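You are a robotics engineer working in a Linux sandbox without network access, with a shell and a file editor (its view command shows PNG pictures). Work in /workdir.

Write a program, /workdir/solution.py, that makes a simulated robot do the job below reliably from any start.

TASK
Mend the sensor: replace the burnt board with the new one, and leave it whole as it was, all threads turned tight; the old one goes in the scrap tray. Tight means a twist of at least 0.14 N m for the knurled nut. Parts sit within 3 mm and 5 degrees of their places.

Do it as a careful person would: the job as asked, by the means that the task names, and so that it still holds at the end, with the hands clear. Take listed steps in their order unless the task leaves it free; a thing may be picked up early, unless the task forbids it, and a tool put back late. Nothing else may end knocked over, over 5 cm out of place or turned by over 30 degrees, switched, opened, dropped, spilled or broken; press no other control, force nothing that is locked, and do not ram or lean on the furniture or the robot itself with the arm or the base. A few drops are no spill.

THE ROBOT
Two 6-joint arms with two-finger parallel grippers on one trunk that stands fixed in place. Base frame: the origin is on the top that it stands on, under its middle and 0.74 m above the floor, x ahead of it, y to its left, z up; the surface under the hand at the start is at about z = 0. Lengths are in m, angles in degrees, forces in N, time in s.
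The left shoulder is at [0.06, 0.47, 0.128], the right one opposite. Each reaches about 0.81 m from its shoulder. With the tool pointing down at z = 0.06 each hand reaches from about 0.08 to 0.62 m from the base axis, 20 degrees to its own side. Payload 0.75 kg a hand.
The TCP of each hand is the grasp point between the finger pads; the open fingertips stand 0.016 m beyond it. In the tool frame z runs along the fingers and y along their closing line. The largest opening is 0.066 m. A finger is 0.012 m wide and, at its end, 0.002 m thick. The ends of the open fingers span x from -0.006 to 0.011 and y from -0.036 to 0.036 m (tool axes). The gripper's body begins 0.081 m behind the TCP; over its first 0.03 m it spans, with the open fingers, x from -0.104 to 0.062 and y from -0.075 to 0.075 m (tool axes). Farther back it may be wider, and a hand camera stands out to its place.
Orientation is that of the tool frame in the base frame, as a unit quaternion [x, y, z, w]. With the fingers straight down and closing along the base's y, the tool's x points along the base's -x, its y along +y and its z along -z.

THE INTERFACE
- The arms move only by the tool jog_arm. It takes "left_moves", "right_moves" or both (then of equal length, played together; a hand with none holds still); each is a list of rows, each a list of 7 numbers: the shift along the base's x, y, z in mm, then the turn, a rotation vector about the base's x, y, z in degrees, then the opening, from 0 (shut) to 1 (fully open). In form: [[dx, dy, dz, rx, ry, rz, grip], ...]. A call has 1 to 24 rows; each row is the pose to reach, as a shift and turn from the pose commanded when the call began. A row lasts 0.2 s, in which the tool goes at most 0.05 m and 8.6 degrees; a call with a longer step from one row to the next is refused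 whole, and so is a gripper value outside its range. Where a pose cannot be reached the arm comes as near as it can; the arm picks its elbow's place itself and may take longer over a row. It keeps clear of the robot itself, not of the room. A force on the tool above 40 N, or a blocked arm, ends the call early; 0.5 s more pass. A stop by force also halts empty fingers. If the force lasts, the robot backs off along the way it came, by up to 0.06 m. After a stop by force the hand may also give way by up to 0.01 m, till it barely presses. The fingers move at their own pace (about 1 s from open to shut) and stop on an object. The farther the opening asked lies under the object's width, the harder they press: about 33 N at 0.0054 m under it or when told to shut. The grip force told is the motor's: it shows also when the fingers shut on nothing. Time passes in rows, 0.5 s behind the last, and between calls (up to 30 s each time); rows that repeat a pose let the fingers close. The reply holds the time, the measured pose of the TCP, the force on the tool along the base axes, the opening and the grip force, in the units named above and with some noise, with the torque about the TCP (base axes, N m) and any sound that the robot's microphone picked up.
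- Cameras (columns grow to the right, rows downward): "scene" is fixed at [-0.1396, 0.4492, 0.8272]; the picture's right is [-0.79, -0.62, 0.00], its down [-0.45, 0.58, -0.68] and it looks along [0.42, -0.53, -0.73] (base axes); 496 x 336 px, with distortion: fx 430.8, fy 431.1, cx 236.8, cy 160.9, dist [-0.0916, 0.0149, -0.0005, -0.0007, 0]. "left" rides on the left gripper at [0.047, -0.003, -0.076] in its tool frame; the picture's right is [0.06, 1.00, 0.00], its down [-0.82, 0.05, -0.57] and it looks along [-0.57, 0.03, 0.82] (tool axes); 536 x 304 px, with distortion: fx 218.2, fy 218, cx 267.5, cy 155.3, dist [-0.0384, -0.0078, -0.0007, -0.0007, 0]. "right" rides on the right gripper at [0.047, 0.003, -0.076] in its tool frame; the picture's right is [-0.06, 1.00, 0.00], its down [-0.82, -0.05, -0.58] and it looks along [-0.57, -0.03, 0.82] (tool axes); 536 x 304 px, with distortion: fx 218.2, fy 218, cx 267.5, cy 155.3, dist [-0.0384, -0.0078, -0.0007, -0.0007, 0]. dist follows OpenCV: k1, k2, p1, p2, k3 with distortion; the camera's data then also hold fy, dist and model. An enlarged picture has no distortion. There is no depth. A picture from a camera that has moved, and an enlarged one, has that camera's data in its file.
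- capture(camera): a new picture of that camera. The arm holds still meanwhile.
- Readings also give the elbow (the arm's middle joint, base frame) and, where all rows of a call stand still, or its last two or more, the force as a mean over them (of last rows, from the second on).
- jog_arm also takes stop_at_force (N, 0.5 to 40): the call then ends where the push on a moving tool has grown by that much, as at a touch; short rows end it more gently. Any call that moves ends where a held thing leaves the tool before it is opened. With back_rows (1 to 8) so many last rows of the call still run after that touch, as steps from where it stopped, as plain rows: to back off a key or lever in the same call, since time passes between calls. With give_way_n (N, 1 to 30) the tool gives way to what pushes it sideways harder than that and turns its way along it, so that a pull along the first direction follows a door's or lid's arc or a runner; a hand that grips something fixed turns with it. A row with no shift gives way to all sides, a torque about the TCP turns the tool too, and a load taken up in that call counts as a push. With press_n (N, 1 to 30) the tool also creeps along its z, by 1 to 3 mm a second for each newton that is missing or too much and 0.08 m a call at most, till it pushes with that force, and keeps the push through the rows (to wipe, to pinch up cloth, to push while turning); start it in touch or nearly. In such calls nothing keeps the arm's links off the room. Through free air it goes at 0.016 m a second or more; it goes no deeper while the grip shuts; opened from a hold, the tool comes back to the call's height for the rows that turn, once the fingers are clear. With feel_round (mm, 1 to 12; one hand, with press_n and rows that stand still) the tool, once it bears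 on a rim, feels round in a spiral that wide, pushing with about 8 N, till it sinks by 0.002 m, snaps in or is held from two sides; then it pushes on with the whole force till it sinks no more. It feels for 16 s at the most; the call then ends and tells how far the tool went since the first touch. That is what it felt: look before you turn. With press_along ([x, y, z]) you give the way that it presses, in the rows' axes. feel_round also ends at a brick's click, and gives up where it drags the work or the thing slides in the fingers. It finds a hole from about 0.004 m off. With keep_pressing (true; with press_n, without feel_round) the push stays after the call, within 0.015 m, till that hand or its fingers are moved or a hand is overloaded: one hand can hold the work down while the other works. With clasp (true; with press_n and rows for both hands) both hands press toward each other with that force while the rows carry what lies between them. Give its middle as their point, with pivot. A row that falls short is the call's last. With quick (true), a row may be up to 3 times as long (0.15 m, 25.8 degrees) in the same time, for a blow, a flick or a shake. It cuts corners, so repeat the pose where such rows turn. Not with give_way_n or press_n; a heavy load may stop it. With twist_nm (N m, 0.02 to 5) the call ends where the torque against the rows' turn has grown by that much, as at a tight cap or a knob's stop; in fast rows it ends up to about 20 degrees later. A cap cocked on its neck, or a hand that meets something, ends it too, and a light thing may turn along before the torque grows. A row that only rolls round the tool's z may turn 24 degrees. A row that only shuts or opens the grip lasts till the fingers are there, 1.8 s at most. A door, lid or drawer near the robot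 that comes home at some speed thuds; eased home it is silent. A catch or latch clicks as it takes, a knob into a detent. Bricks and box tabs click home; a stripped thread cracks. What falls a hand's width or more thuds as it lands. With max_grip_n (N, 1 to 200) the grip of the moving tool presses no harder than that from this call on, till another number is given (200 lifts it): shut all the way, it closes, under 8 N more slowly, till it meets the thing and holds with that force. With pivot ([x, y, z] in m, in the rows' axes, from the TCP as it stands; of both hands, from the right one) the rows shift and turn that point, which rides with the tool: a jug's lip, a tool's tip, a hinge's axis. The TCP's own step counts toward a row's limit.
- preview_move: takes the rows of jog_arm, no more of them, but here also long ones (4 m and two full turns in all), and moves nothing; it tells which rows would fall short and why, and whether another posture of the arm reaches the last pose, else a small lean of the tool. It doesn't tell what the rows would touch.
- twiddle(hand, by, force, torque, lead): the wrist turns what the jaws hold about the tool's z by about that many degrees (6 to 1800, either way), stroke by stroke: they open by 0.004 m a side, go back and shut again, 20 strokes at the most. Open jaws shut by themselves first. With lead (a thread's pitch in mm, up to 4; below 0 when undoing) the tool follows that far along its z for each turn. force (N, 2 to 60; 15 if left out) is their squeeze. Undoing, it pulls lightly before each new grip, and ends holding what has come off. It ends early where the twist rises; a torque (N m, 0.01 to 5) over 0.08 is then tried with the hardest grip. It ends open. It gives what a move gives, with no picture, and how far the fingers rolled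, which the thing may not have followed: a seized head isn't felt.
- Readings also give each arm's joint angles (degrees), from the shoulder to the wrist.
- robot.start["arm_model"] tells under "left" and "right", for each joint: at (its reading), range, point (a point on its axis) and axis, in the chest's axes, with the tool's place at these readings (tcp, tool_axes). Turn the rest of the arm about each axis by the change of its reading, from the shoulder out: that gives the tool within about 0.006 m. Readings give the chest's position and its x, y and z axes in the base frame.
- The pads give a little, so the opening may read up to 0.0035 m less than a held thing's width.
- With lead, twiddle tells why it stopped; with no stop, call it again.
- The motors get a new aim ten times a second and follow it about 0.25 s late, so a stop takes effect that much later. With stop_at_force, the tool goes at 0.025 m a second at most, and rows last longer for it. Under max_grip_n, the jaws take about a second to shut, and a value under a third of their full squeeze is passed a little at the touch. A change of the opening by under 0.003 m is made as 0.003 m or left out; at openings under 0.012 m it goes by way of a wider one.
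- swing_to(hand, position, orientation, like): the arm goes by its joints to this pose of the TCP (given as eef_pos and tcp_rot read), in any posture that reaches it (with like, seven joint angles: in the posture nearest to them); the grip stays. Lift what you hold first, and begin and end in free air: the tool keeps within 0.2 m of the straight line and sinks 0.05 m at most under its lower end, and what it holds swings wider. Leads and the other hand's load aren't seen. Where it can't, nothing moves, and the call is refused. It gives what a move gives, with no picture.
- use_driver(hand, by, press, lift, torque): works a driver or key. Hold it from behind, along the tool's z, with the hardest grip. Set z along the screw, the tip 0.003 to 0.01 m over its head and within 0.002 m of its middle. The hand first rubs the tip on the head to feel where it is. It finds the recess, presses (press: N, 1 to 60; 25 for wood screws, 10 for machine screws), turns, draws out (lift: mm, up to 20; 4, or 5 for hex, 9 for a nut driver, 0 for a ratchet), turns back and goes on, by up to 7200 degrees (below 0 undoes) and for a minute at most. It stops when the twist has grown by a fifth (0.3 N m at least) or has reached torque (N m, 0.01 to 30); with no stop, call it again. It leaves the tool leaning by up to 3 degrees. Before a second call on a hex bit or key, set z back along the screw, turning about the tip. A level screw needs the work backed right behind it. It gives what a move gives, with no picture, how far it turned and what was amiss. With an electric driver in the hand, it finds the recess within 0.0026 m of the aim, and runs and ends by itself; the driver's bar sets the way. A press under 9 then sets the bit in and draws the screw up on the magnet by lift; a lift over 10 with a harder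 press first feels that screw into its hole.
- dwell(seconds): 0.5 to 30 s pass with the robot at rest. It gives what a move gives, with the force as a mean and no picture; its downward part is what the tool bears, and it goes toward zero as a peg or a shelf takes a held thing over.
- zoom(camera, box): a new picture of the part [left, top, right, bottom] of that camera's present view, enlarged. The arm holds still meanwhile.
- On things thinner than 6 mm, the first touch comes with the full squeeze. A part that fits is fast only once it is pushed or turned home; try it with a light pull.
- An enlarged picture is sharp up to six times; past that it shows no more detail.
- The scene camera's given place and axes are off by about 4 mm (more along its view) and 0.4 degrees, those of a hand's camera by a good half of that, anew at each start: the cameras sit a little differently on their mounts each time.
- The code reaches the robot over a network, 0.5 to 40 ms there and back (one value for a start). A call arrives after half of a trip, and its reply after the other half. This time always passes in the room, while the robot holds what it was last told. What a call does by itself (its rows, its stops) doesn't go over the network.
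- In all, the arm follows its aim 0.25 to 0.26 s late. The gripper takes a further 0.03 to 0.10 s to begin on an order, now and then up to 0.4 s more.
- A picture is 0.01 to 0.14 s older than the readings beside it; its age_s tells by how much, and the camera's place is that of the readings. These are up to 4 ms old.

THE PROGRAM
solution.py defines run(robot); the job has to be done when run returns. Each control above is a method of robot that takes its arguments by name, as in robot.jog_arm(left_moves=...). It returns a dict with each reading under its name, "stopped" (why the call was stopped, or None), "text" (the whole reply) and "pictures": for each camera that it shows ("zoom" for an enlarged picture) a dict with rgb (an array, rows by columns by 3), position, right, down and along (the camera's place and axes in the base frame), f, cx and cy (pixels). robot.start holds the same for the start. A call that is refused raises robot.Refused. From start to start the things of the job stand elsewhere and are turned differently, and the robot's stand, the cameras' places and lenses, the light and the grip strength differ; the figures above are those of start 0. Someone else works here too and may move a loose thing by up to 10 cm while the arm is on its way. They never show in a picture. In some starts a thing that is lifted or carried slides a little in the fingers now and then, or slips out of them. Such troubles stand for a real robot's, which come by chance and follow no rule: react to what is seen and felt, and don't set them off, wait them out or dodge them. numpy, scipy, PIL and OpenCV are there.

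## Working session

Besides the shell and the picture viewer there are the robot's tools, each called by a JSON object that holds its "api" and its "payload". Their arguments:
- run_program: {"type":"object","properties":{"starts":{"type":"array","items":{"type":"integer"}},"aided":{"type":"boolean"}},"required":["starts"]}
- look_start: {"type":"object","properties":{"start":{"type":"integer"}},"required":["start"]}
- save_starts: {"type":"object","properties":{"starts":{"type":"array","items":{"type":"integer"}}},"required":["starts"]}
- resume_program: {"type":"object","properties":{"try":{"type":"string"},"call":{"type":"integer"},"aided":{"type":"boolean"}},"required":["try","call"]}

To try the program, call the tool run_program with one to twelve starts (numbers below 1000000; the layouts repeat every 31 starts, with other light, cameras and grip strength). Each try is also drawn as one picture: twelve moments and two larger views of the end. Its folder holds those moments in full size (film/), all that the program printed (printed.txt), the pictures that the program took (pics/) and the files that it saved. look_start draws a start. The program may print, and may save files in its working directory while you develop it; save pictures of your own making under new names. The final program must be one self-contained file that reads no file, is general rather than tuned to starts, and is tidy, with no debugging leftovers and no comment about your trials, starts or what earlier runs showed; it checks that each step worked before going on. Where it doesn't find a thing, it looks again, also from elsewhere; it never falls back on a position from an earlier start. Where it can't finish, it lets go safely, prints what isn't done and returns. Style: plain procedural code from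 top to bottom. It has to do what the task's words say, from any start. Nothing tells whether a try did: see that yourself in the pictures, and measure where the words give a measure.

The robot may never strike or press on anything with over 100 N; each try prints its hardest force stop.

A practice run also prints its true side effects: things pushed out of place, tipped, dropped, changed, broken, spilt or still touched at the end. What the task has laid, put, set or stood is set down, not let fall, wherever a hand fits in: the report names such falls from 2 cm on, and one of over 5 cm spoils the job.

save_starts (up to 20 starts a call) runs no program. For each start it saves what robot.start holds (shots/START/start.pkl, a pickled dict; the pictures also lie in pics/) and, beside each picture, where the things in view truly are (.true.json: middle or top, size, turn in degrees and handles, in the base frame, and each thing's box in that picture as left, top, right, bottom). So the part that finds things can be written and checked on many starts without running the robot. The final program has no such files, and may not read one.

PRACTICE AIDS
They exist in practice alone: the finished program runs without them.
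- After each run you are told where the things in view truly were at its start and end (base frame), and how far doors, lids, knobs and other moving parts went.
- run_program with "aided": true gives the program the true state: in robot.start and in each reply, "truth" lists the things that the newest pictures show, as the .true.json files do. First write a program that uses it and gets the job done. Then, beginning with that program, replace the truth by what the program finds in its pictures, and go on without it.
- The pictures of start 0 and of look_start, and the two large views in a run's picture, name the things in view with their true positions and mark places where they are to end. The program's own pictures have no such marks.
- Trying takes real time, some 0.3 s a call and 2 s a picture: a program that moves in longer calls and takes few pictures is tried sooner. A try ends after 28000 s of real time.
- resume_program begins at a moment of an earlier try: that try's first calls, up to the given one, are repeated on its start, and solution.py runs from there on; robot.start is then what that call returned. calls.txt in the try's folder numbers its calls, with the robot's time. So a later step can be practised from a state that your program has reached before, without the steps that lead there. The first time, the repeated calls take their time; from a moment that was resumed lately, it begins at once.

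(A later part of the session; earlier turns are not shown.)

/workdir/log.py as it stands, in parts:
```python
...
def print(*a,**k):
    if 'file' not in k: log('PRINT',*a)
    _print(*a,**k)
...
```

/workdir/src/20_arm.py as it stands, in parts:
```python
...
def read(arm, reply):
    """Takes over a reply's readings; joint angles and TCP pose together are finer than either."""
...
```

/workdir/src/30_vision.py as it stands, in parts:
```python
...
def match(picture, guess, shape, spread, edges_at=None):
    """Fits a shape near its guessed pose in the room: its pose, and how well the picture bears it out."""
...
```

```bash
cd /workdir && cat src/60_job.py src/90_run.py
```

```text
# ---------------------------------------------------------------- handling

GRIP = 30.0  # N
TRUNK_FOOT = 62.0  # its radius
GRIPS = [(22, 0, 0), (9, 0, 0), (11, 22, 60), (11, -22, -60)]  # spare opening; place along a plate; turn about a nut
PAD = 2.0  # the middle of the finger pads on the tool's x
SLANT = 12.0  # the hand makes up for so much of a thing's lean in the fingers
LEAN = 38.0  # of the hand when it turns a nut over
NUT_OPENING = 32.0
NUT_LEVEL = 74.5  # the fingertips' height when they turn a nut: on its side, but above the gel
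STROKE = 165.0  # the wrist rolls between minus and plus this
TIGHT = 0.28  # N m as read, which leaves the required 0.14 a margin for the wrist's friction


def come_down(arm, goal, opening):
    """Lowers the open fingers round a thing."""
    travel(arm, goal @ flat(0, 0, -22), opening)
    settle(arm, goal @ flat(0, 0, -18), 1.5, 4, 1.5, 4)
    blocked = go(arm, goal, 7, free=False) or gap(goal, tool(arm))[2] > 4.5 and arm["force"][2] > 9
    if not blocked:
        settle(arm, goal, 1.0, 1.0, 1.2, 5)
    if blocked or gap(goal, tool(arm))[2] > 3.5:
        raise Trouble("the fingers met something on their way down")
    relax(arm)


def shut_on(arm, name):
    set_fingers(arm, 0, max_grip_n=GRIP)
    if not -4 < arm["width"] - 2 * KINDS[name]["half"][1] < 2:
        raise Trouble("the fingers did not get the %s" % name)


def hold(job, arm, name, P, form):
    """Notes that the thing at P is now in the fingers, which centre it."""
    grasp = inv(tool(arm)) @ P
    grasp[1, 3] = 0
    arm["held"] = dict(name=name, width=arm["width"], grasp=grasp, form=form)
    job["on"].pop(name, None)
    job.update(fallen=None, misses=0)


def tipped(job, name):
    """By how much a nut was last seen to have fallen over."""
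    return job["form"].get(name, NUT).get("tipped", 0)


def grips_on(job, arm, name, P, anywhere=False):
    """The tool's pose and opening for each of the GRIPS that leaves the fingers room."""
    thing, grips = KINDS[name], []
    for spare, along, turn in GRIPS:
        if name in NUTS and tipped(job, name) != 90:
            goal = hand_at(P @ flat(0, 0, 0, yaw_of(radial(arm, P)) - yaw_of(P) + turn), -PAD, 0, thing["depth"])
        else:
            goal = hand_at(facing(arm, P), (0 if name in NUTS else along) - PAD, 0, thing["depth"])
        opening = min(OPENING, 2 * thing["half"][1] + spare)
        if off_trunk(goal) and (anywhere or room_for_fingers(job, goal, opening, name)):
            grips.append((goal, opening))
    return grips


def draw_clear(job, arm, name, P):
    """With both fingertips on a plate that lies too close to something, slides it to where it can be gripped."""
    for shift in ((0, 25), (0, -25), (35, 0), (-35, 0), (30, 25), (30, -25), (-30, 25), (-30, -25)):
        there = P @ flat(*shift)
        if fits_in(job, name, there) and grips_on(job, arm, name, there):
            goal = hand_at(facing(arm, P @ flat(0, 0, 0, 90)), -PAD, 0, KINDS[name]["top"])
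            come_down(arm, raised(goal, 2), 55)
            go(arm, raised(goal, -3), 2, free=False)
            go(arm, raised(there @ inv(P) @ goal, -3), 3, free=False)
            go(arm, raised(tool(arm), 30), 10, free=False)
            job["places"][name] = there
            return
    raise Trouble("there is no room for the fingers beside the %s" % name)


def pick(job, arm, name, P):
    """Takes the thing up from P; after a miss, with another grip. Tells whether it is held.
    What lies under the trunk's foot is drawn out first, and what comes up askew is put back."""
    grips, level = grips_on(job, arm, name, P, name in job["on"]), lies_flat(job, name, P)
    job["misses"] += 1
    if not grips and level and name not in NUTS and job["misses"] % 3:
        draw_clear(job, arm, name, P)
        return False
    grips = grips or grips_on(job, arm, name, P, True)[-3:]
    if not grips:
        raise Trouble("the %s lies too close to the trunk" % name)
    goal, opening = grips[(job["misses"] - 1) % len(grips)]
    come_down(arm, goal, opening)
    shut_on(arm, name)
    turn = 0 if tipped(job, name) == 90 else yaw_of(goal) - yaw_of(P)
    hold(job, arm, name, P @ flat(0, 0, 0, turn), job["form"][name] if name in NUTS else KINDS[name])
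    low = tool(arm)
    under = TRUNK_FOOT - box_distance(*inv(P)[:2, 3], *KINDS[name]["half"])
    if under > 0:
        low[:2, 3] += (1.3 * under + 4) * P[:2, 3] / norm(P[:2, 3])
        go(arm, raised(low, 2), 4, free=False)
    go(arm, raised(low, 15 if level else max(15, STUD_TOP + 6 - P[2, 3])), 6, free=False)
    if level and name not in NUTS:
        go(arm, within_reach(arm, raised(low, CLEAR)))
        if measure_grasp(arm) and askew_by(arm) > SLANT:
            go(arm, low, 4, free=False)
            let_go(job, arm)
            return False
    return True


def measure_grasp(arm):
    """Sees how the thing sits in the fingers. Tells whether that could be made out."""
    held = arm["held"]
    thing, guess = held["form"], tool(arm) @ held["grasp"]
    picture = dict(take(arm, corners(guess, thing, 6)), of_held=True)
    for spread in ((1.5, 0.7, 1.5, 1.5, 2.5, 1.5), (5, 1, 4, 2, 10, 2), (5, 1, 5, 2, 20, 2)):
        found = fit(picture, guess, thing, spread)
        if found["score"] > (0.35 if held["name"] in NUTS else 0.55):
            held["grasp"] = inv(tool(arm)) @ found["pose"]
            return True
    return False


def askew_by(arm):
    return tilt_of(DOWN @ arm["held"]["grasp"])


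def load_to(arm, P):
    """The tool's pose that brings the held thing to P."""
    return P @ inv(arm["held"]["grasp"])


def touch_down(arm, P):
    """The tool's pose at which the held thing, or else a fingertip, meets the ground at P."""
    T, held = load_to(arm, P), arm["held"]
    if askew_by(arm) > SLANT:
        back = turn_of(levelled(T @ DOWN) @ inv(T @ DOWN)) * (1 - SLANT / askew_by(arm))
        T = pose(P[:3, 3], back) @ pose(-P[:3, 3]) @ T
    ends = apply(T @ held["grasp"], [(side * held["form"]["half"][0], 0, 0) for side in (1, -1)])
    tips = apply(T, [(x, 0, TIP + 1.5) for x in (-2, 9)])
    return raised(T, P[2, 3] - min(ends[:, 2].min(), tips[:, 2].min()))


def let_go(job, arm):
    held, arm["held"] = arm["held"], None
    job["places"][held["name"]] = levelled(tool(arm) @ held["grasp"])
    relax(arm)
    set_fingers(arm, min(OPENING, arm["width"] + 10))
    go(arm, raised(tool(arm), 30), 10)


def set_down(job, arm, P):
    """Lowers the held thing till it stands at P, and lets go."""
    travel(arm, raised(touch_down(arm, P), 40))
    measure_grasp(arm)
    goal = touch_down(arm, P)
    go(arm, raised(goal, 12), 12)
    if go(arm, raised(goal, -1.5), 4, free=False) or gap(goal, tool(arm))[2] > 5:
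        job["bare"] &= norm(GRID[..., :2] - P[:2, 3], axis=-1) > 40
        raise Trouble("the %s met something where it was to be set down" % arm["held"]["name"])
    let_go(job, arm)


def put_on_studs(job, arm):
    """Threads the held part onto both studs, or the held nut onto its stud, and sets it down there."""
    name = arm["held"]["name"]
    glance(job, arm, "sensor")
    seat = seat_of(job, name)
    seat = levelled(pose(seat[:3, 3] - job["places"]["sensor"][:3, 3]) @ facing(arm, job["places"]["sensor"]))
    clear = STUD_TOP - KINDS[name]["seat"]
    for dx, dy in ((0, 0), (0, 0), (1.2, 0), (-1.2, 0), (0, 1.2), (0, -1.2)):
        aim = seat @ flat(dx, dy)
        travel(arm, load_to(arm, raised(aim, clear + 14)))
        if not measure_grasp(arm) or askew_by(arm) > (7 if name in NUTS else 1.5 * SLANT):
            raise Trouble("the %s does not sit straight in the fingers" % name)
        entry = load_to(arm, raised(aim, clear))
        go(arm, swung_up(arm, entry, 5), 5)
        settle(arm, swung_up(arm, entry, 4), 0.6, 1.5, 1.2, 8)
        swing_down(arm, entry[2, 3] - 7)
        measure_grasp(arm)
        now = tool(arm) @ arm["held"]["grasp"]
        if gap(aim, now)[2] < clear - 3 and tilt_of(now) < 6:
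            go(arm, load_to(arm, raised(aim, -5)), 5, free=False)
            if abs(gap(load_to(arm, aim), tool(arm))[2]) < 4.3:
                job["doubt"] = name
                return let_go(job, arm)
        go(arm, raised(tool(arm), gap(tool(arm), entry)[2] + 10), 5, free=False)
    raise Trouble("the %s does not go onto the studs" % name)


# ---------------------------------------------------------------- the nuts

def turn_over(job, arm, name, P):
    """Gives a fallen nut a quarter turn toward upright: on open table, a leaning hand rolls it half round."""
    chart(job, overview(job, arm))
    spot = free_spot(job, [arm], name, roomy=True) @ flat(-45, 0)
    pick(job, arm, name, P)
    set_down(job, arm, spot)
    form = job["form"][name]
    for _ in range(2):
        middle = spot @ flat(0, 0, form["middle"])
        goal = hand_at(middle @ pose(turn=(0, LEAN, 0)), -PAD, 0, -2)
        go(arm, goal @ flat(0, 0, -30), opening=42)
        found = fit(take(arm, corners(spot, form, 12)), spot, form, (3, 3, 2, 1.5, 1.5, 1))
        if found["score"] < 0.5:
            raise Trouble("the %s is not where it was set down" % name)
        spot = flat(*stood(found)[:3, 3], yaw_of(spot))
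    come_down(arm, goal, 42)
    shut_on(arm, name)
    middle = inv(tool(arm)) @ middle
    go(arm, raised(tool(arm), 50), 10)
    roll(arm, -np.copysign(180, wrist(arm)), 0)
    for above in (10, 0):
        go(arm, raised(tool(arm), spot[2, 3] + 9 + above - (tool(arm) @ middle)[2, 3]), 4 + above, free=above > 0)
    relax(arm)
    set_fingers(arm, NUT_OPENING)
    go(arm, raised(tool(arm), CLEAR), 15)


def at_nut(job, arm, name, angle):
    """The tool's pose for turning the nut, with the wrist at this roll."""
    level = NUT_LEVEL + np.clip(job["on"][name] - NUT_SEAT, 0, NUT_LOOSE - NUT_SEAT) / 2
    return with_wrist(arm, hand_at(job["places"]["sensor"], KINDS[name]["x"], 0, level), angle)


def grip_nut(job, arm, name, angle):
    """Rolls the wrist to this angle, clear of the gel, then centres on the nut as it is seen and grips it."""
    goal = at_nut(job, arm, name, angle)
    afar = norm(gap(tool(arm), goal)[:3]) > 9
    if not afar:
        set_fingers(arm, NUT_OPENING)
    travel(arm, with_wrist(arm, raised(goal, 22 if afar else 12), wrist(arm)), NUT_OPENING)
    roll(arm, angle - wrist(arm), NUT_OPENING)
    if afar:
        watch_nut(job, arm, name)
        come_down(arm, at_nut(job, arm, name, angle), NUT_OPENING)
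    else:
        go(arm, goal, 6)
    for allowed in (1.1, 1.1, 1.6, 2.5):
        watch_nut(job, arm, name)
        goal = at_nut(job, arm, name, angle)
        settle(arm, goal, 0.8, 1.3, 1.3, 8)
        shut_on(arm, name)
        if norm(gap(tool(arm), goal)[:2]) < allowed:
            return
        relax(arm)
        set_fingers(arm, NUT_OPENING)
    raise Trouble("the fingers do not come to the middle of the %s" % name)


def stud_depth(job, arm, name):
    """How far beyond the tool the nut's stud shows; the errors of the arm's readings have no part in that."""
    found = view_stud(job, arm, name, 4)[1]
    stud = arm["mount"] @ found["seen"] @ flat(KINDS[name]["x"], 0, NUT_SEAT)
    return stud[2, 3] if found["score"] > 0.5 else np.nan


def pull_off(job, arm, name):
    """Pulls lightly on the gripped nut. If it rises and the sensor stays, takes it off; else gives way again."""
    before, height = tool(arm), job["on"][name]
    hold(job, arm, name, before @ DOWN @ flat(0, 0, job["places"]["sensor"][2, 3] + NUT_LOOSE - before[2, 3]), NUT)
    depth = stud_depth(job, arm, name)
    go(arm, raised(before, 10), 4, free=False)
    light = arm["force"][2] > -9
    if stud_depth(job, arm, name) - depth > (3 if light else 6):
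        go(arm, raised(before, 22), 5, free=False)
        return True
    arm["held"], job["on"][name] = None, height
    go(arm, before, 4, free=False)
    relax(arm)
    return False


def unscrew(job, arm, name):
    """Turns the nut back, stroke by stroke, till it comes off its stud."""
    job["tightened"].discard(name)
    for _ in range(14):
        grip_nut(job, arm, name, -STROKE)
        bear_down(arm, 1)
        if roll(arm, 2 * STROKE, 0):
            raise Trouble("the hand was stopped in turning the %s" % name)
        relax(arm)
        job["on"][name] += STROKE / 180
        if job["on"][name] > NUT_LOOSE and pull_off(job, arm, name):
            return
    raise Trouble("the %s does not come off" % name)


def twist(arm):
    return abs(arm["reply"][arm["side"] + "_torque"][2])


def seated(job, arm, name):
    """Tells whether the nut is down on the bezel, by where lines of sight from two sides cross."""
    lines, way = [], -np.copysign(1, wrist(arm))
    for turn in (0, 180, -120, 60):
        if len(lines) < 2:
            roll(arm, way * turn, NUT_OPENING)
            lines += filter(None, [watch_nut(job, arm, name)])
    if len(lines) < 2:
        return False
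    (eye, sight), (other_eye, other_sight) = lines
    share = np.linalg.lstsq(np.c_[sight, -other_sight], other_eye - eye, rcond=None)[0][0]
    job["on"][name] = eye[2] + share * sight[2] - NUT["top"]
    return job["on"][name] < NUT_SEAT + 3


def twist_home(arm):
    """Turns on by small steps. Tells whether the twist has reached TIGHT with the nut still fully in the fingers."""
    bear_down(arm, 5)
    for _ in range(12):
        if wrist(arm) < -STROKE - 2 or roll(arm, -4, 0) or arm["width"] < 2 * NUT["half"][1] - 4.5:
            return False
        if twist(arm) >= TIGHT:
            return True
    return False


def tighten(job, name):
    """Turns the nut down till it proves tight in two grips running, and sees that it then sits on the bezel."""
    arm = arm_for(job, "sensor")
    if job["seen by"].get("sensor") != arm["side"]:
        locate(job, arm, "sensor")
    for _ in range(16):
        grip_nut(job, arm, name, STROKE)
        was_tight = name in job["tightened"]
        job["tightened"].discard(name)
        if not was_tight:
            bear_down(arm, 5)
        if was_tight or roll(arm, -2 * STROKE, 0, 23 if job["on"][name] > NUT_SEAT + 3 else 12, twist_nm=0.1):
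            if twist_home(arm):
                job["tightened"].add(name)
        relax(arm)
        job["on"][name] = max(job["on"][name] - (STROKE - wrist(arm)) / 360, NUT_SEAT)
        if was_tight and name in job["tightened"]:
            set_fingers(arm, NUT_OPENING)
            go(arm, raised(tool(arm), 14), 7)
            if seated(job, arm, name):
                job["seen by"].pop("sensor")  # the twist may have turned it
                return True
            break
    raise Trouble("the %s is not down and tight" % name)


# ---------------------------------------------------------------- the job

def lies_in(job, name, goal):
    P = job["places"][name]
    return lies_flat(job, name, P) and not tipped(job, name) and goal == ("scrap tray" if in_tray(job, P) else "table")


def advance(job, name, goal):
    """Carries the thing one stage toward the goal: table, sensor or scrap tray. True once it is seen to be there."""
    if job["doubt"]:
        locate(job, arm_for(job, "sensor"), "sensor")
    source = "sensor" if name in job["on"] else name
    if job["fallen"] != name:
        if source == goal:
            return True
        if source == name and lies_in(job, name, goal):
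            locate(job, arm_for(job, name), name, close=False)
            return lies_in(job, name, goal)
    arm = arm_for(job, source, goal)
    direct = goal != "table" and reaches(arm, job["places"][goal])
    if direct and job["seen by"].get(goal) != arm["side"]:
        locate(job, arm, goal)
    P = locate(job, arm, source)
    if source == name and tipped(job, name):
        turn_over(job, arm, name, P)
        return False
    if not direct:
        chart(job, overview(job, arm))
        spot = free_spot(job, [arm] + [other for other in job["arms"] if other is not arm and goal != "table"], name)
    if source == "sensor" and name in NUTS:
        unscrew(job, arm, name)
    elif not pick(job, arm, name, seat_of(job, name) if source == "sensor" else P):
        return False
    if not direct:
        set_down(job, arm, spot)
    elif goal == "sensor":
        put_on_studs(job, arm)
    else:
        glance(job, arm, goal)
        set_down(job, arm, raised(facing(arm, job["places"][goal]), TRAY_FLOOR))
    return False


def free_hand(job):
    """Sets down whatever the working hand holds, opens it and lifts it clear."""
    arm = job["arm"]
    relax(arm)
    if arm["held"]:
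        name = arm["held"]["name"]
        go(arm, within_reach(arm, raised(tool(arm), max(5, CLEAR + TIP - tool(arm)[2, 3]))), 6, free=False)
        set_down(job, arm, free_spot(job, [arm], name))
    elif tool(arm)[2, 3] < CLEAR + TIP:
        set_fingers(arm, min(OPENING, arm["width"] + 10))
        go(arm, within_reach(arm, raised(tool(arm), CLEAR + TIP - tool(arm)[2, 3])), 10)


def persist(job, step, name, *details):
    """Repeats a step on a thing till it tells that it is done; after a mishap it starts from what is seen."""
    for mishaps in range(7):
        try:
            if mishaps:
                free_hand(job)
            for _ in range(8):
                if step(job, name, *details):
                    return
            raise Trouble("the %s does not get there" % name)
        except (Trouble, job["robot"].Refused) as trouble:
            print("Trying again:", trouble)
            job["seen by"].clear()
            job["fallen"] = name if isinstance(trouble, Slip) else None
            if name in PARTS:
                if isinstance(trouble, Slip) or name not in job["places"]:
                    job["places"][name] = levelled(tool(job["arm"]) @ DOWN, 0)
                if reaches(job["arm"], job["places"]["sensor"]):
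                    job["on"].pop(name, None)
                    job["doubt"] = name
    raise Trouble("too many mishaps with the %s" % name)


def get_bearings(job, name):
    """Finds the named thing, the new board and the tray, and maps the bare table round the first."""
    wanted = (name, "new board", "scrap tray")
    survey(job, wanted)
    for thing in wanted:
        if thing not in job["places"]:
            raise Trouble("the %s is not to be seen" % thing)
    map_table(job, arm_for(job, name), *job["places"][name][:2, 3])
    return True


def fasten(job, name):
    """Brings the nut onto its stud, if it is not there, and turns it tight."""
    return advance(job, name, "sensor") and tighten(job, name)


def new_job(robot):
    arms = [new_arm(robot, side) for side in ("left", "right")]
    return {
        "robot": robot,
        "arms": arms,
        "arm": arms[0],  # the one at work
        "on": {name: KINDS[name]["seat"] for name in ["burnt board"] + COVER} | dict.fromkeys(NUTS, NUT_SEAT),
        "doubt": None,  # a part of which it is not known whether it is on the sensor
        "tightened": set(NUTS),
        "places": {},  # where each thing was last seen or put
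        "form": {},  # how it looked then
        "seen by": {},  # and to which arm
        "bare": np.zeros(GRID.shape[:2], bool),  # the cells of GRID with nothing on them
        "fallen": None,  # a part that has slipped and is not yet taken up again
        "misses": 0,  # grips that have failed in a row
    }


def mend(job):
    persist(job, get_bearings, "sensor")
    for name in NUTS + COVER[::-1]:
        persist(job, advance, name, "table")
    persist(job, advance, "burnt board", "scrap tray")
    for name in ["new board"] + COVER:
        persist(job, advance, name, "sensor")
    for name in NUTS:
        persist(job, fasten, name)
    persist(job, fasten, NUTS[0])  # tightening the second nut may have eased the first


def not_done(job):
    """What the job still lacks, by what was last seen and felt."""
    lacks = ["the %s is not on the sensor" % name for name in ["new board"] + COVER + NUTS if name not in job["on"]]
    lacks += ["the %s is not tight" % name for name in NUTS if name in job["on"] and name not in job["tightened"]]
    taken_off = "burnt board" in job["places"] and "burnt board" not in job["on"]
    if not (taken_off and lies_in(job, "burnt board", "scrap tray")):
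        lacks.append("the burnt board is not in the scrap tray")
    return lacks


def clear_hands(job):
    """Leaves both hands empty and out of the way. What can't be put on bare table is lowered where it is."""
    arm = job["arm"]
    for attempt in range(3):
        try:
            if attempt and arm["held"]:
                low = within_reach(arm, hand_at(levelled(tool(arm) @ DOWN, 0), z=2))
                go(arm, low, 4, free=False, stop_at_force=15)
                let_go(job, arm)
            free_hand(job)
            for each in job["arms"]:
                rest(each)
            return
        except (Trouble, job["robot"].Refused) as trouble:
            print("In clearing the hands:", trouble)


def run(robot):
    job = new_job(robot)
    try:
        mend(job)
        print("The sensor is mended, both nuts are tight and the burnt board is in the scrap tray.")
    except Exception as trouble:
        print("Stopped: %s. Not done: %s." % (trouble, "; ".join(not_done(job)) or "the last check of the nuts"))
    clear_hands(job)
```

```bash
cd /workdir && cat dev.py log.py t23.py; ls runs | tail -30; ls runs/050_start2495 | head -40
```

```text
import pickle,time
np.set_printoptions(precision=2,suppress=True,linewidth=220)
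class Rec:
    def __init__(s,r):
        s.r=r;s.start=r.start;s.Refused=r.Refused;s.n=0;s.t=0;s.f=open('rec.pkl','wb');s.truth=r.start.get('truth');s.dump('start',{},r.start)
    def dump(s,name,kw,rep):
        if isinstance(rep,dict):
            rep=dict(rep);rep['pictures']={k:dict(v,rgb=cv2.imencode('.png',v['rgb'])[1]) for k,v in rep.get('pictures',{}).items()}
        pickle.dump((name,kw,rep),s.f);s.f.flush()
    def __getattr__(s,name):
        def call(**kw):
            s.n+=1
            try: rep=getattr(s.r,name)(**kw)
            except s.Refused as e:
                s.dump(name,kw,str(e));raise
            s.dump(name,kw,rep)
            if rep.get('truth'): s.truth=rep['truth']
            s.t=rep.get('time_s',s.t)
            return rep
        return call
def show(arm,tag='',goal=None):
    T=tool(arm);r=arm['reply'];h=arm['side']
    print('[%d]'%arm['robot'].n,tag,'t%.0f'%r['time_s'],T[:3,3].round(1) if goal is None else gap(goal,T).round(1),'sl',slack(arm).round(1),'F',arm['force'].round(),'Tz',r[h+'_torque'][2],'w%.1f'%arm['width'],r[h+'_gripper_force'],r['stopped'] or '')
def extra(arm):
    print('   ',[l for l in arm['reply']['text'].split('\n') if not l.startswith(('left','right','chest','time_s'))])
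def truth(robot,*names):
    print('    true',*[(t['name'].split()[-1],[round(1000*c) for c in t['centre']],t['yaw'],t['tilt']) for t in robot.truth if t['name'] in names])
def keep(name,*things):
    pickle.dump([{k:v for k,v in t.items() if k!='robot'} if isinstance(t,dict) else t for t in things],open(name+'.pkl','wb'))
def restore(robot,path):
    things=pickle.load(open('/workdir/runs/'+path+'.pkl','rb'))
    for t in things:
        if isinstance(t,dict) and 'side' in t: t['robot']=robot
    return things

LOG=open('log.txt','w');JOB={}
def log(*a):
    r=JOB.get('robot');print('[%d %.0f]'%(r.n,r.t) if r else '',*a,file=LOG,flush=True)
def f1(v): return '('+' '.join('%.1f'%x for x in v)+')'
TN={'sensor':'sensor base','new board':'board','window':'acrylic window','bezel':'sensor bezel','near nut':'knurled nut','far nut':'knurled nut'}
def tru(name):
    return [(round(1000*t['centre'][0]),round(1000*t['centre'][1]),round(1000*t['foot_top_z'][0]),t['yaw'],t['tilt']) for t in (JOB['robot'].truth or []) if t['name']==TN.get(name,name)]
def wrapf(name,after=None,before=None):
    f=globals()[name]
    def g(*a,**k):
        if before: before(*a,**k)
        r=f(*a,**k)
        if after: after(r,*a,**k)
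        return r
    globals()[name]=g
def st(arm): return 'F%s Tz%.2f w%.1f %s'%(f1(arm['force']),arm['reply'][arm['side']+'_torque'][2],arm['width'],(arm['reply']['stopped'] or '')[:90])
QUIET=[0,0];PROBE=False
def rec_after(r,picture,guess,thing,spread):
    if not QUIET[0] and not QUIET[1]: log('   rec %.2f n%d'%(r['score'],r['points']),f1(gap(np.eye(4),inv(guess)@r['pose'])),'tilt %.1f'%tilt_of(r['pose']))
wrapf('fit',rec_after)
wrapf('watch_nut',lambda r,job,arm,name:log(' watch',name,r is not None,'%.1f'%job['on'].get(name,0),f1([*job['places']['sensor'][:3,3],yaw_of(job['places']['sensor'])]),tru('sensor'),[t[2] for t in tru(name)]))
wrapf('glance',lambda r,job,arm,name:log(' glanced',name))
wrapf('pull_off',lambda r,job,arm,name:log(' pulled',r))
def q_on(*a,**k): QUIET[0]=1
def q_off(r,*a,**k):
    QUIET[0]=0
    if r: log('   cand',[('%.2f'%s,f1(P[:2,3])) for s,P in r])
wrapf('candidates',q_off,q_on)
wrapf('locate',lambda r,job,arm,name,**k:log(' located',arm['side'],name,f1([*r[:3,3],yaw_of(r)]),tru(name),{n:round(z,1) for n,z in job['on'].items() if 'nut' in n} if name=='sensor' else '',len(job['on'])))
def go_after(r,arm,goal,step=35,opening=None,free=True,**k):
    e=gap(goal,tool(arm))
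    if not free or r or norm(e[:3])>6: log('  go z%.0f'%(goal[2,3]-TIP),f1(e),st(arm))
wrapf('go',go_after)
wrapf('settle',lambda r,arm,goal,*a,**k:log('  settle',r,f1(gap(goal,tool(arm)))) if (len(a)<4 or a[3]>0) else None)
wrapf('roll',lambda r,arm,angle,opening,*a,**k:log('  roll %d'%angle,'wr%.0f sl%.1f'%(wrist(arm),slack(arm)[5]),f1(tool(arm)[:3,3]),st(arm)) if opening==0 or r else None)
wrapf('shut_on',lambda r,arm,name:log('  shut',name,f1(tool(arm)[:3,3]),st(arm)))
wrapf('measure_grasp',lambda r,arm:log('  grasp',r,f1(gap(np.eye(4),DOWN@arm['held']['grasp'])),tru(arm['held']['name']),tru('sensor')))
wrapf('free_spot',lambda r,job,arms,name,**k:log(' spot',name,f1([*r[:2,3],yaw_of(r)])))
wrapf('learn_arm',lambda r,job,arm,name:log(' learned',arm['side'],name,f1(arm['offset']),f1(job['places'][name][:3,3]),tru(name)))
wrapf('find_mount',lambda r,arm:log(' mount',r))
_persist=persist;SKIP=[0]
def persist(job,step,name,*d):
    JOB.update(job);k=JOB.get('k',0);JOB['k']=k+1
    if k<SKIP[0] or ONLY and k not in ONLY: return
    log('STEP',k,step.__name__,name,*d)
    arms=[{a:v for a,v in arm.items() if a!='robot'} for arm in job['arms']]
    pickle.dump((k,dict(job,robot=None,arms=arms,arm=[a is job['arm'] for a in job['arms']].index(True))),open('job%d_%d.pkl'%(k,job['robot'].n),'wb'))
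    _persist(job,step,name,*d)
_print=print
def print(*a,**k):
    if 'file' not in k: log('PRINT',*a)
    _print(*a,**k)
_run=run
def run(robot):
    robot=Rec(robot)
    if RESUME:
        k,job=pickle.load(open('/workdir/runs/'+RESUME,'rb'));job['robot']=robot
        for a in job['arms']: a['robot']=robot;a.setdefault('surveys',1)
        job['arm']=job['arms'][job['arm']];job.setdefault('misses',0);job.setdefault('form',{});job.setdefault('fallen',None);globals()['new_job']=lambda r:job;SKIP[0]=k
    _run(robot);log('END')
wrapf('swing_down',lambda r,arm,d:log('  swing %.1f'%d,f1(tool(arm)[:3,3]),st(arm)),lambda arm,d:log('  from',f1(tool(arm)[:3,3])))
wrapf('confirm_askew',lambda r,job,arm,name,P:log(' askew',name,r and f1([*r[0][:3,3],*turn_of(inv(levelled(r[0]))@r[0])[:2]]),tru(name)))

wrapf('draw_clear',lambda r,job,arm,name,P:log(' drew',name,f1(P[:3,3]),f1(job['places'][name][:3,3])))
wrapf('come_down',None,lambda arm,goal,opening:log('  down',f1(goal[:3,3]),'open %.0f'%opening))
wrapf('seated',lambda r,job,arm,name:log(' seated',name,r,'%.1f'%job['on'].get(name,0)))
_mend=mend
def mend(job):
    try: _mend(job)
    except Exception:
        import traceback;log(traceback.format_exc());raise

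def bf_on(picture,guesses,forms,spread): QUIET[1]=len(forms)>2
def bf_off(r,picture,guesses,forms,spread):
    if QUIET[1]: QUIET[1]=0;log('   nutfit',r['form']['tipped'],end='') if 0 else log('   rec %.2f n%d'%(r['score'],r['points']),f1(r['pose'][:3,3]-guesses[0][:3,3]),'yaw %.0f'%yaw_of(r['pose']),'tipped',r['form']['tipped'])
wrapf('best_fit',bf_off,bf_on)
wrapf('turn_over',lambda r,job,arm,name,P:log(' turned over',name))
wrapf('stud_depth',lambda r,job,arm,name:log('  depth %.1f'%r))
from lib import *
import re,sys,os
runs=[os.path.basename(r) for r in sorted(glob.glob('runs/04[0245]_start*'))]
for run in runs:
    L=open('runs/%s/log.txt'%run).read().split('\n');R=None;cur=None
    for i,l in enumerate(L):
        m=re.match(r'\[(\d+) \d+\] STEP (\d+) \w+ (.*)',l)
        if m: cur=int(m[2]);nm=m[3]
        m=re.match(r'\[(\d+) \d+\]   from \(([^)]*)\)',l)
        if m and cur>=13:
            R=R or rr.load(run)
            a=int(m[1]);m2=re.match(r'\[(\d+) \d+\]   swing ([\d.]+) ',L[i+1])
            if not m2: continue
            b=int(m2[1]);lev=float(m2[2]);p0=np.array(m[2].split(),float)
            side='left' if 'left_moves' in R[a+1][1] else 'right'
            P=[1000*np.array(R[k][2][side+'_eef_pos']) for k in range(a,b+1)]
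            s=''.join(' d%s rest %.1f F%.0f |'%(f'({P[j][0]-P[0][0]:.1f} {P[j][1]-P[0][1]:.1f})',p0[2]+P[j][2]-P[0][2]-lev,R[a+j][2][side+'_wrist_force'][2]) for j in range(1,len(P)))
            g=[re.search(r'grasp \w+ \(([^)]*)\)',x) for x in L[i:i+6]];g=[x for x in g if x]
            nxt=[x for x in L[i+2:i+8] if '  go z' in x]
            print(run[4:],cur,s,g[0][1].split()[4] if g else '',re.search(r'go z\d+',nxt[0])[0] if nxt else '')
048_start1882
048_start1883
048_start1884
048_start1885
048_start1887
048_start1889
049_start2170
049_start2172
049_start2173
049_start2175
049_start2178
049_start2179
049_start2180
049_start2182
049_start2183
049_start2186
049_start2189
049_start2190
050_start2179
050_start2182
050_start2186
050_start2484
050_start2489
050_start2491
050_start2495
050_start2496
050_start2497
050_start2506
050_start2508
050_start2510
calls.txt
film
film.png
job0_0.pkl
job10_549.pkl
job11_815.pkl
job12_884.pkl
job13_923.pkl
job14_1102.pkl
job15_1274.pkl
job1_53.pkl
job2_163.pkl
job3_301.pkl
job4_324.pkl
job5_349.pkl
job6_374.pkl
job7_402.pkl
job8_477.pkl
job9_517.pkl
log.txt
pics
printed.txt
rec.pkl
solution.py
```

```bash
cd /workdir && cat > t32.py <<'E'
import re,glob,os,collections
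H=collections.Counter()
for run in sorted(glob.glob('runs/04[0-8]_start*')+glob.glob('runs/050_start*')):
    if not os.path.exists(run+'/log.txt'): continue
    L=open(run+'/log.txt').read().split('\n');cur=None;c=collections.OrderedDict()
    for l in L:
        m=re.match(r'\[(\d+) \d+\] STEP (\d+) \w+ (.*)',l)
        if m: cur=int(m[2])
        if re.match(r'\[(\d+) \d+\]   swing ',l): c[cur]=c.get(cur,0)+1
    if len(c)>=6:
        for k,v in c.items(): H[v]+=1
        if max(c.values())>2: print(os.path.basename(run),dict(c))
print(sorted(H.items()))
E
python3 t32.py; awk '/STEP 10/,/STEP 11/' runs/050_start2495/log.txt | grep -E "settle|from|swing|grasp|PRINT|located|go z" | head -120 | cut -c1-200
```

```text
040_start626 {8: 1, 9: 1, 10: 1, 11: 1, 12: 1, 13: 2, 14: 6}
040_start628 {8: 1, 9: 1, 10: 1, 11: 1, 12: 1, 13: 1, 14: 3}
040_start649 {8: 1, 9: 1, 10: 1, 11: 1, 12: 2, 13: 3, 14: 3}
042_start949 {8: 1, 9: 1, 10: 1, 11: 1, 12: 1, 13: 1, 14: 4}
042_start957 {8: 7, 9: 1, 10: 1, 11: 1, 12: 2, 13: 2, 14: 1}
044_start1247 {8: 2, 9: 1, 10: 1, 11: 1, 12: 3, 13: 1, 14: 1}
044_start1255 {8: 2, 9: 1, 10: 1, 11: 1, 12: 2, 13: 1, 14: 4}
044_start1258 {8: 3, 9: 1, 10: 1, 11: 1, 12: 3, 13: 9, 14: 1}
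044_start1268 {8: 1, 9: 1, 10: 3, 11: 1, 12: 1, 13: 1, 14: 1}
045_start1550 {8: 1, 9: 1, 10: 1, 11: 3, 12: 1, 13: 1, 14: 1}
045_start1556 {8: 1, 9: 1, 10: 1, 11: 1, 12: 3, 13: 1, 14: 6}
045_start1558 {8: 1, 9: 1, 10: 1, 11: 1, 12: 1, 13: 5, 14: 1}
045_start1560 {8: 1, 9: 1, 10: 1, 11: 1, 12: 1, 13: 3, 14: 1}
045_start1562 {8: 1, 9: 1, 10: 1, 11: 1, 12: 2, 13: 1, 14: 4}
048_start1874 {8: 1, 9: 1, 10: 1, 11: 1, 12: 1, 13: 3, 14: 1}
048_start1883 {8: 1, 9: 2, 10: 2, 11: 1, 12: 1, 13: 2, 14: 4}
050_start2179 {8: 4, 9: 1, 10: 1, 11: 1, 12: 1, 13: 1, 14: 1}
050_start2186 {8: 1, 9: 1, 10: 3, 11: 1, 12: 2, 13: 1, 14: 1}
050_start2484 {8: 2, 9: 1, 10: 2, 11: 1, 12: 1, 13: 6, 14: 1}
050_start2491 {8: 1, 9: 1, 10: 3, 11: 1, 12: 1, 13: 1, 14: 1}
050_start2495 {8: 1, 9: 1, 10: 15, 11: 2, 12: 1, 13: 1, 14: 1}
050_start2497 {8: 1, 9: 2, 10: 1, 11: 1, 12: 1, 13: 4, 14: 2}
050_start2506 {8: 1, 9: 1, 10: 1, 11: 1, 12: 1, 13: 4, 14: 2}
050_start2508 {8: 1, 9: 1, 10: 3, 11: 1, 12: 1, 13: 1, 14: 1}
050_start2510 {8: 1, 9: 2, 10: 1, 11: 3, 12: 1, 13: 1, 14: 1}
[(1, 403), (2, 65), (3, 15), (4, 7), (5, 1), (6, 3), (7, 1), (9, 1), (15, 1)]
[553 640]  located left window (401.8 200.5 -2.5 96.5) [(400, 199, 0, -83.0, 0)]  2
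[554 641]   settle True (1.0 0.6 2.0 -0.2 -0.1 0.2)
[555 643]   go z-1 (0.8 1.5 0.9 0.3 -0.1 0.3) F(-1.2 1.9 8.8) Tz0.01 w65.7 
[560 646]   settle False (0.9 1.5 1.0 -0.1 0.0 0.7)
[563 650]   go z16 (-2.6 -4.4 -4.9 -0.2 0.2 -1.0) F(1.3 -0.4 -5.6) Tz-0.03 w48.9 
[564 651]   go z106 (-4.0 -7.4 -8.4 -0.3 0.3 -1.5) F(1.6 -0.4 -5.3) Tz-0.02 w48.9 
[565 651]   grasp True (1.8 -0.1 -16.1 -0.3 -1.1 -0.1) [(395, 189, 97, -85.0, 0)] [(296, 30, 0, -59.0, 0)]
[571 656]   grasp True (1.7 -0.1 -16.2 -0.1 -1.1 -0.2) [(298, 29, 94, -59.0, 0)] [(296, 30, 0, -59.0, 0)]
[579 663]   settle True (-0.2 -0.2 -0.9 0.3 -0.3 0.1)
[579 663]   from (299.2 29.1 100.1)
[581 666]   swing 90.0 (301.1 25.1 99.1) F(-5.3 9.0 15.8) Tz0.02 w48.9 
[582 666]   grasp True (1.8 -0.1 -16.1 0.1 -2.3 -0.2) [(299, 24, 82, -59.0, 0)] [(296, 30, 0, -59.0, 0)]
[583 667]   go z91 (1.2 -0.7 -0.4 0.0 -0.1 0.0) F(-0.1 0.7 -5.3) Tz0.00 w48.9 
[585 668]   grasp True (1.9 -0.1 -16.1 0.0 -2.3 -0.2) [(297, 27, 91, -59.0, 0)] [(296, 30, 0, -59.0, 0)]
[587 670]   settle True (-0.3 -0.1 -1.1 -0.1 -0.1 -0.0)
[587 670]   from (299.0 29.3 99.9)
[589 673]   swing 90.0 (299.1 28.8 99.3) F(-4.1 7.0 15.5) Tz0.00 w48.9 
[590 673]   grasp True (1.8 -0.1 -16.1 0.0 -3.1 -0.2) [(297, 28, 82, -59.0, 0)] [(296, 30, 0, -59.0, 0)]
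[591 674]   go z91 (1.0 -0.2 0.9 -0.2 -0.3 -0.0) F(4.1 -7.1 -2.8) Tz-0.03 w48.9 
[593 675]   grasp True (1.8 -0.1 -16.1 0.1 -3.0 -0.2) [(296, 30, 92, -59.0, 0)] [(296, 30, 0, -59.0, 0)]
[599 680]   settle True (0.1 -0.4 1.0 -0.1 -0.0 0.0)
[599 680]   from (298.6 30.2 102.0)
[601 683]   swing 90.0 (299.9 27.0 99.2) F(-5.1 9.4 13.0) Tz0.00 w48.9 
[602 683]   grasp True (1.9 -0.1 -16.2 0.0 -3.8 -0.3) [(298, 26, 82, -59.0, 0)] [(296, 30, 0, -59.0, 0)]
[603 684]   go z91 (-0.1 -0.0 1.6 -0.3 -0.1 0.0) F(0.8 -1.1 -5.3) Tz0.00 w48.9 
[605 685]   grasp True (1.9 -0.1 -16.2 -0.1 -3.8 -0.3) [(298, 27, 95, -59.0, 0)] [(296, 30, 0, -59.0, 0)]
[606 686]   settle True (0.3 0.1 0.4 -0.2 -0.2 0.0)
[606 686]   from (300.0 28.9 101.5)
[608 689]   swing 90.0 (299.9 27.3 99.2) F(-5.1 10.4 15.1) Tz-0.02 w48.9 
[609 689]   grasp True (1.9 -0.1 -16.1 -0.0 -4.4 -0.3) [(298, 26, 82, -59.0, 0)] [(296, 30, 0, -59.0, 0)]
[610 691]   go z91 (1.4 -1.0 4.1 0.1 -0.2 -0.0) F(4.5 -6.5 -2.0) Tz-0.01 w48.9 
[612 692]   grasp True (1.9 -0.1 -16.2 -0.0 -4.4 -0.3) [(297, 28, 96, -59.0, 1)] [(296, 30, 0, -59.0, 0)]
[618 696]   settle True (0.4 -0.0 -0.9 0.1 -0.5 0.2)
[618 696]   from (298.3 29.3 100.2)
[620 700]   swing 90.1 (299.5 28.0 99.3) F(-3.9 7.8 17.3) Tz0.00 w48.9 
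[621 700]   grasp True (1.9 -0.1 -16.2 -0.0 -5.1 -0.3) [(298, 27, 82, -59.0, 1)] [(296, 30, 0, -59.0, 0)]
[622 701]   go z91 (1.6 -1.0 -0.5 0.0 -0.2 0.0) F(-0.6 1.1 -4.8) Tz0.00 w48.9 
[624 702]   grasp True (2.0 -0.1 -16.2 -0.1 -5.0 -0.3) [(298, 26, 91, -59.0, 0)] [(296, 30, 0, -59.0, 0)]
[625 703]   settle True (-0.3 0.4 0.2 0.1 0.2 -0.2)
[625 703]   from (299.7 31.0 101.2)
[627 706]   swing 90.1 (299.3 32.0 99.3) F(-3.5 6.8 18.3) Tz-0.04 w48.9 
[628 706]   grasp True (2.0 -0.1 -16.1 -0.1 -5.6 -0.3) [(298, 30, 82, -59.0, 0)] [(296, 30, 0, -59.0, 0)]
[629 707]   go z91 (-0.1 1.7 0.2 0.1 -0.0 0.0) F(0.5 -1.2 -5.7) Tz0.04 w48.9 
[629 707] PRINT Trying again: the window does not go onto the studs
[631 709]   go z105 (0.0 1.9 1.1 0.0 0.2 0.0) F(1.7 -1.9 -5.0) Tz-0.01 w48.9 
[634 713]   grasp True (2.0 -0.1 -16.1 -0.2 -5.6 -0.3) [(175, 261, 43, -60.0, 0)] [(296, 30, 0, -59.0, 0)]
[636 716]   go z1 (-0.3 -1.2 1.3 -0.2 0.0 0.1) F(0.8 0.4 4.1) Tz0.03 w48.9 
[641 723]   go z132 (-0.1 -1.3 -8.2 0.3 0.2 -0.3) F(-3.9 7.6 -2.3) Tz0.01 w65.9 
[645 724]  located left sensor (299.0 31.0 -1.0 120.1) [(296, 30, 0, -59.0, 0)] {} 2
[650 729]  located left window (179.2 260.3 -2.3 120.0) [(177, 257, 0, -59.0, 0)]  2
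[652 731]   settle True (0.9 -0.5 2.7 -0.2 -0.4 -0.1)
[653 733]   go z-0 (1.6 -0.9 0.2 -0.2 -0.3 -0.3) F(0.3 -0.8 8.1) Tz-0.05 w65.9 
[657 736]   settle True (0.2 -0.1 0.5 -0.0 0.2 -0.1)
[660 739]   go z15 (-2.8 1.0 1.0 0.3 0.4 1.2) F(0.3 0.2 -6.0) Tz-0.02 w48.9 
[662 740]   grasp True (1.6 -0.0 -16.3 -0.7 -0.3 -0.9) [(171, 257, 106, -58.0, 1)] [(296, 30, 0, -59.0, 0)]
[663 743]   go z114 (-2.5 0.3 -11.5 0.7 0.5 -0.0) F(-2.8 9.8 -1.8) Tz-0.02 w48.9 
[667 745]   grasp True (1.9 -0.1 -16.3 -0.5 -0.2 -1.0) [(297, 31, 89, -59.0, 1)] [(296, 30, 0, -59.0, 0)]
[674 751]   settle True (-0.3 -0.1 -1.0 -0.4 -0.3 0.0)
[674 751]   from (299.8 29.1 100.4)
[676 754]   swing 90.3 (301.1 26.4 99.2) F(-2.4 3.7 17.4) Tz-0.02 w48.9 
[677 754]   grasp True (2.0 -0.1 -16.2 -0.3 -1.5 -0.9) [(299, 26, 82, -59.0, 0)] [(296, 30, 0, -59.0, 0)]
[678 755]   go z91 (0.6 -0.2 0.0 0.3 0.2 0.1) F(-1.1 1.5 -4.6) Tz-0.04 w48.9 
[680 756]   grasp True (2.0 -0.1 -16.3 -0.2 -1.4 -0.9) [(297, 29, 90, -59.0, 0)] [(296, 30, 0, -59.0, 0)]
[685 760]   settle True (-0.4 -0.3 1.2 -0.3 -0.2 0.0)
[685 760]   from (299.5 29.1 102.6)
[687 763]   swing 90.4 (298.9 28.6 99.3) F(-5.0 8.4 15.6) Tz0.02 w48.9 
[688 763]   grasp True (2.1 0.0 -16.6 0.1 -1.7 -0.9) [(297, 28, 82, -59.0, 0)] [(296, 30, 0, -59.0, 0)]
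[689 765]   go z91 (1.4 -3.0 1.4 -0.5 -0.1 0.0) F(0.5 0.3 -4.7) Tz0.01 w48.9 
[691 765]   grasp True (2.1 -0.1 -16.3 -0.0 -2.1 -0.9) [(297, 27, 95, -59.0, 0)] [(296, 30, 0, -59.0, 0)]
[700 773]   settle True (0.3 -0.5 -0.2 -0.3 -0.5 -0.1)
[700 773]   from (299.5 30.0 101.2)
[702 776]   swing 90.4 (300.2 30.1 99.6) F(0.3 -0.4 18.4) Tz-0.08 w48.9 
[703 776]   grasp True (2.2 -0.1 -16.3 0.1 -2.8 -0.9) [(298, 29, 82, -59.0, 0)] [(296, 30, 0, -59.0, 0)]
[704 777]   go z91 (-0.1 -0.3 0.1 0.1 0.2 0.1) F(1.2 -2.0 -5.6) Tz0.03 w48.9 
[706 778]   grasp True (2.2 -0.1 -16.2 0.2 -2.8 -0.8) [(298, 28, 94, -59.0, 0)] [(296, 30, 0, -59.0, 0)]
[709 780]   settle True (-0.2 0.4 -1.1 -0.1 -0.1 -0.1)
[709 780]   from (300.1 29.0 100.3)
[711 784]   swing 90.4 (301.0 28.0 99.3) F(-4.2 7.1 17.3) Tz-0.06 w48.9 
[712 784]   grasp True (2.1 -0.1 -16.3 0.2 -3.7 -0.9) [(299, 27, 82, -59.0, 0)] [(296, 30, 0, -59.0, 0)]
[713 785]   go z91 (1.0 -2.3 0.9 -0.3 -0.1 0.0) F(0.1 -1.5 -4.8) Tz-0.03 w48.8 
[715 786]   grasp True (2.2 -0.0 -16.3 0.2 -3.8 -0.8) [(298, 26, 95, -59.0, 1)] [(296, 30, 0, -59.0, 0)]
[716 787]   settle True (-0.5 0.0 0.1 -0.2 -0.1 -0.1)
[716 787]   from (298.0 29.2 101.6)
[718 790]   swing 90.5 (298.5 28.2 99.4) F(-3.2 4.9 15.9) Tz-0.01 w48.8 
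[719 790]   grasp True (2.3 -0.0 -16.3 0.2 -4.6 -0.8) [(296, 27, 82, -59.0, 0)] [(296, 30, 0, -59.0, 0)]
[720 791]   go z91 (2.9 -0.4 2.0 -0.3 -0.2 -0.1) F(0.7 -1.2 -5.5) Tz0.00 w48.8 
[722 792]   grasp True (2.2 -0.0 -16.3 0.2 -4.6 -0.8) [(299, 28, 95, -59.0, 0)] [(296, 30, 0, -59.0, 0)]
[731 799]   settle False (-0.4 0.0 1.6 0.0 -0.2 -0.0)
[731 799]   from (300.1 30.6 103.1)
[733 802]   swing 90.5 (300.0 30.6 99.5) F(-3.7 6.9 13.1) Tz0.01 w48.8 
[734 802]   grasp True (2.3 -0.0 -16.4 0.2 -4.9 -0.8) [(298, 29, 82, -59.0, 0)] [(296, 30, 0, -59.0, 0)]
[735 803]   go z92 (0.4 0.4 1.2 -0.1 -0.1 -0.1) F(0.5 -1.8 -5.1) Tz0.02 w48.8 
[735 803] PRINT Trying again: the window does not go onto the studs
[737 806]   go z105 (0.3 -0.1 0.4 -0.1 -0.0 0.0) F(0.1 -1.5 -5.3) Tz-0.03 w48.8 
[740 809]   grasp True (3.5 -0.0 -23.1 0.4 -7.0 -0.2) [(176, 260, 34, -59.0, 2)] [(296, 30, 0, -59.0, 0)]
[742 812]   go z6 (-0.4 -0.4 1.1 -0.4 -0.1 -0.0) F(-0.9 1.2 11.0) Tz-0.05 w48.9 
[747 819]   go z132 (0.0 -0.7 -8.5 0.7 0.4 0.0) F(-4.2 8.0 -1.8) Tz-0.01 w65.9 
[751 820]  located left sensor (298.9 30.8 -0.8 120.2) [(296, 30, 0, -59.0, 0)] {} 2
[756 825]  located left window (180.1 259.1 -3.0 119.9) [(177, 257, 0, -60.0, 0)]  2
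[759 827]   settle True (0.1 -0.1 2.4 -0.3 0.3 0.5)
[760 829]   go z-1 (1.8 0.3 0.9 -0.2 -0.2 0.6) F(-0.7 0.6 8.3) Tz0.01 w65.8 
[765 832]   settle False (1.7 0.7 1.0 -0.3 0.0 0.3)
[768 836]   go z15 (-4.4 -3.5 -0.3 -0.3 0.4 -0.7) F(0.4 -0.5 -4.9) Tz0.05 w48.9 
[769 837]   go z105 (-3.9 -7.1 -1.5 -0.5 0.5 -1.0) F(0.9 -1.0 -4.6) Tz0.00 w48.9 
[770 837]   grasp True (2.5 -0.0 -16.3 -0.4 -0.8 -0.1) [(170, 247, 103, -61.0, 1)] [(296, 30, 0, -59.0, 0)]
[771 839]   go z114 (-1.2 0.5 -7.1 0.8 0.7 -0.5) F(-3.1 8.9 -1.9) Tz-0.01 w48.9 
[775 842]   grasp True (2.7 -0.1 -16.3 -0.3 -0.6 -0.2) [(296, 29, 95, -59.0, 0)] [(296, 30, 0, -59.0, 0)]
[778 844]   settle True (0.5 -0.2 -1.0 -0.0 -0.5 0.0)
[778 844]   from (300.7 28.3 100.5)
[780 847]   swing 90.5 (302.1 25.5 99.3) F(-0.1 2.4 17.8) Tz-0.01 w48.9 
[781 847]   grasp True (2.9 -0.1 -16.1 -0.1 -1.8 -0.2) [(299, 26, 82, -59.0, 0)] [(296, 30, 0, -59.0, 0)]
[782 849]   go z91 (1.7 -1.7 1.1 -0.1 -0.2 0.1) F(-1.1 2.0 -4.6) Tz0.00 w48.9 
[784 849]   grasp True (2.9 -0.1 -16.1 -0.0 -1.7 -0.2) [(299, 27, 90, -59.0, 0)] [(296, 30, 0, -59.0, 0)]
[792 856]   settle True (0.1 -0.4 0.7 -0.5 -0.4 0.1)
[792 856]   from (300.2 28.1 102.1)
[794 859]   swing 90.4 (301.1 27.3 99.3) F(-4.6 10.7 16.9) Tz-0.01 w48.9 
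[795 859]   grasp True (3.0 -0.1 -16.0 -0.1 -2.7 -0.2) [(299, 27, 82, -59.0, 1)] [(296, 30, 0, -59.0, 0)]
[796 860]   go z91 (0.9 -2.1 -1.2 -0.3 -0.1 0.0) F(1.3 -2.1 -4.8) Tz-0.02 w48.9 
[798 861]   grasp True (3.0 -0.1 -16.1 -0.1 -2.6 -0.2) [(297, 27, 93, -59.0, 1)] [(296, 30, 0, -59.0, 0)]
[803 865]   settle True (0.4 -0.1 -0.3 -0.5 -0.4 0.1)
```

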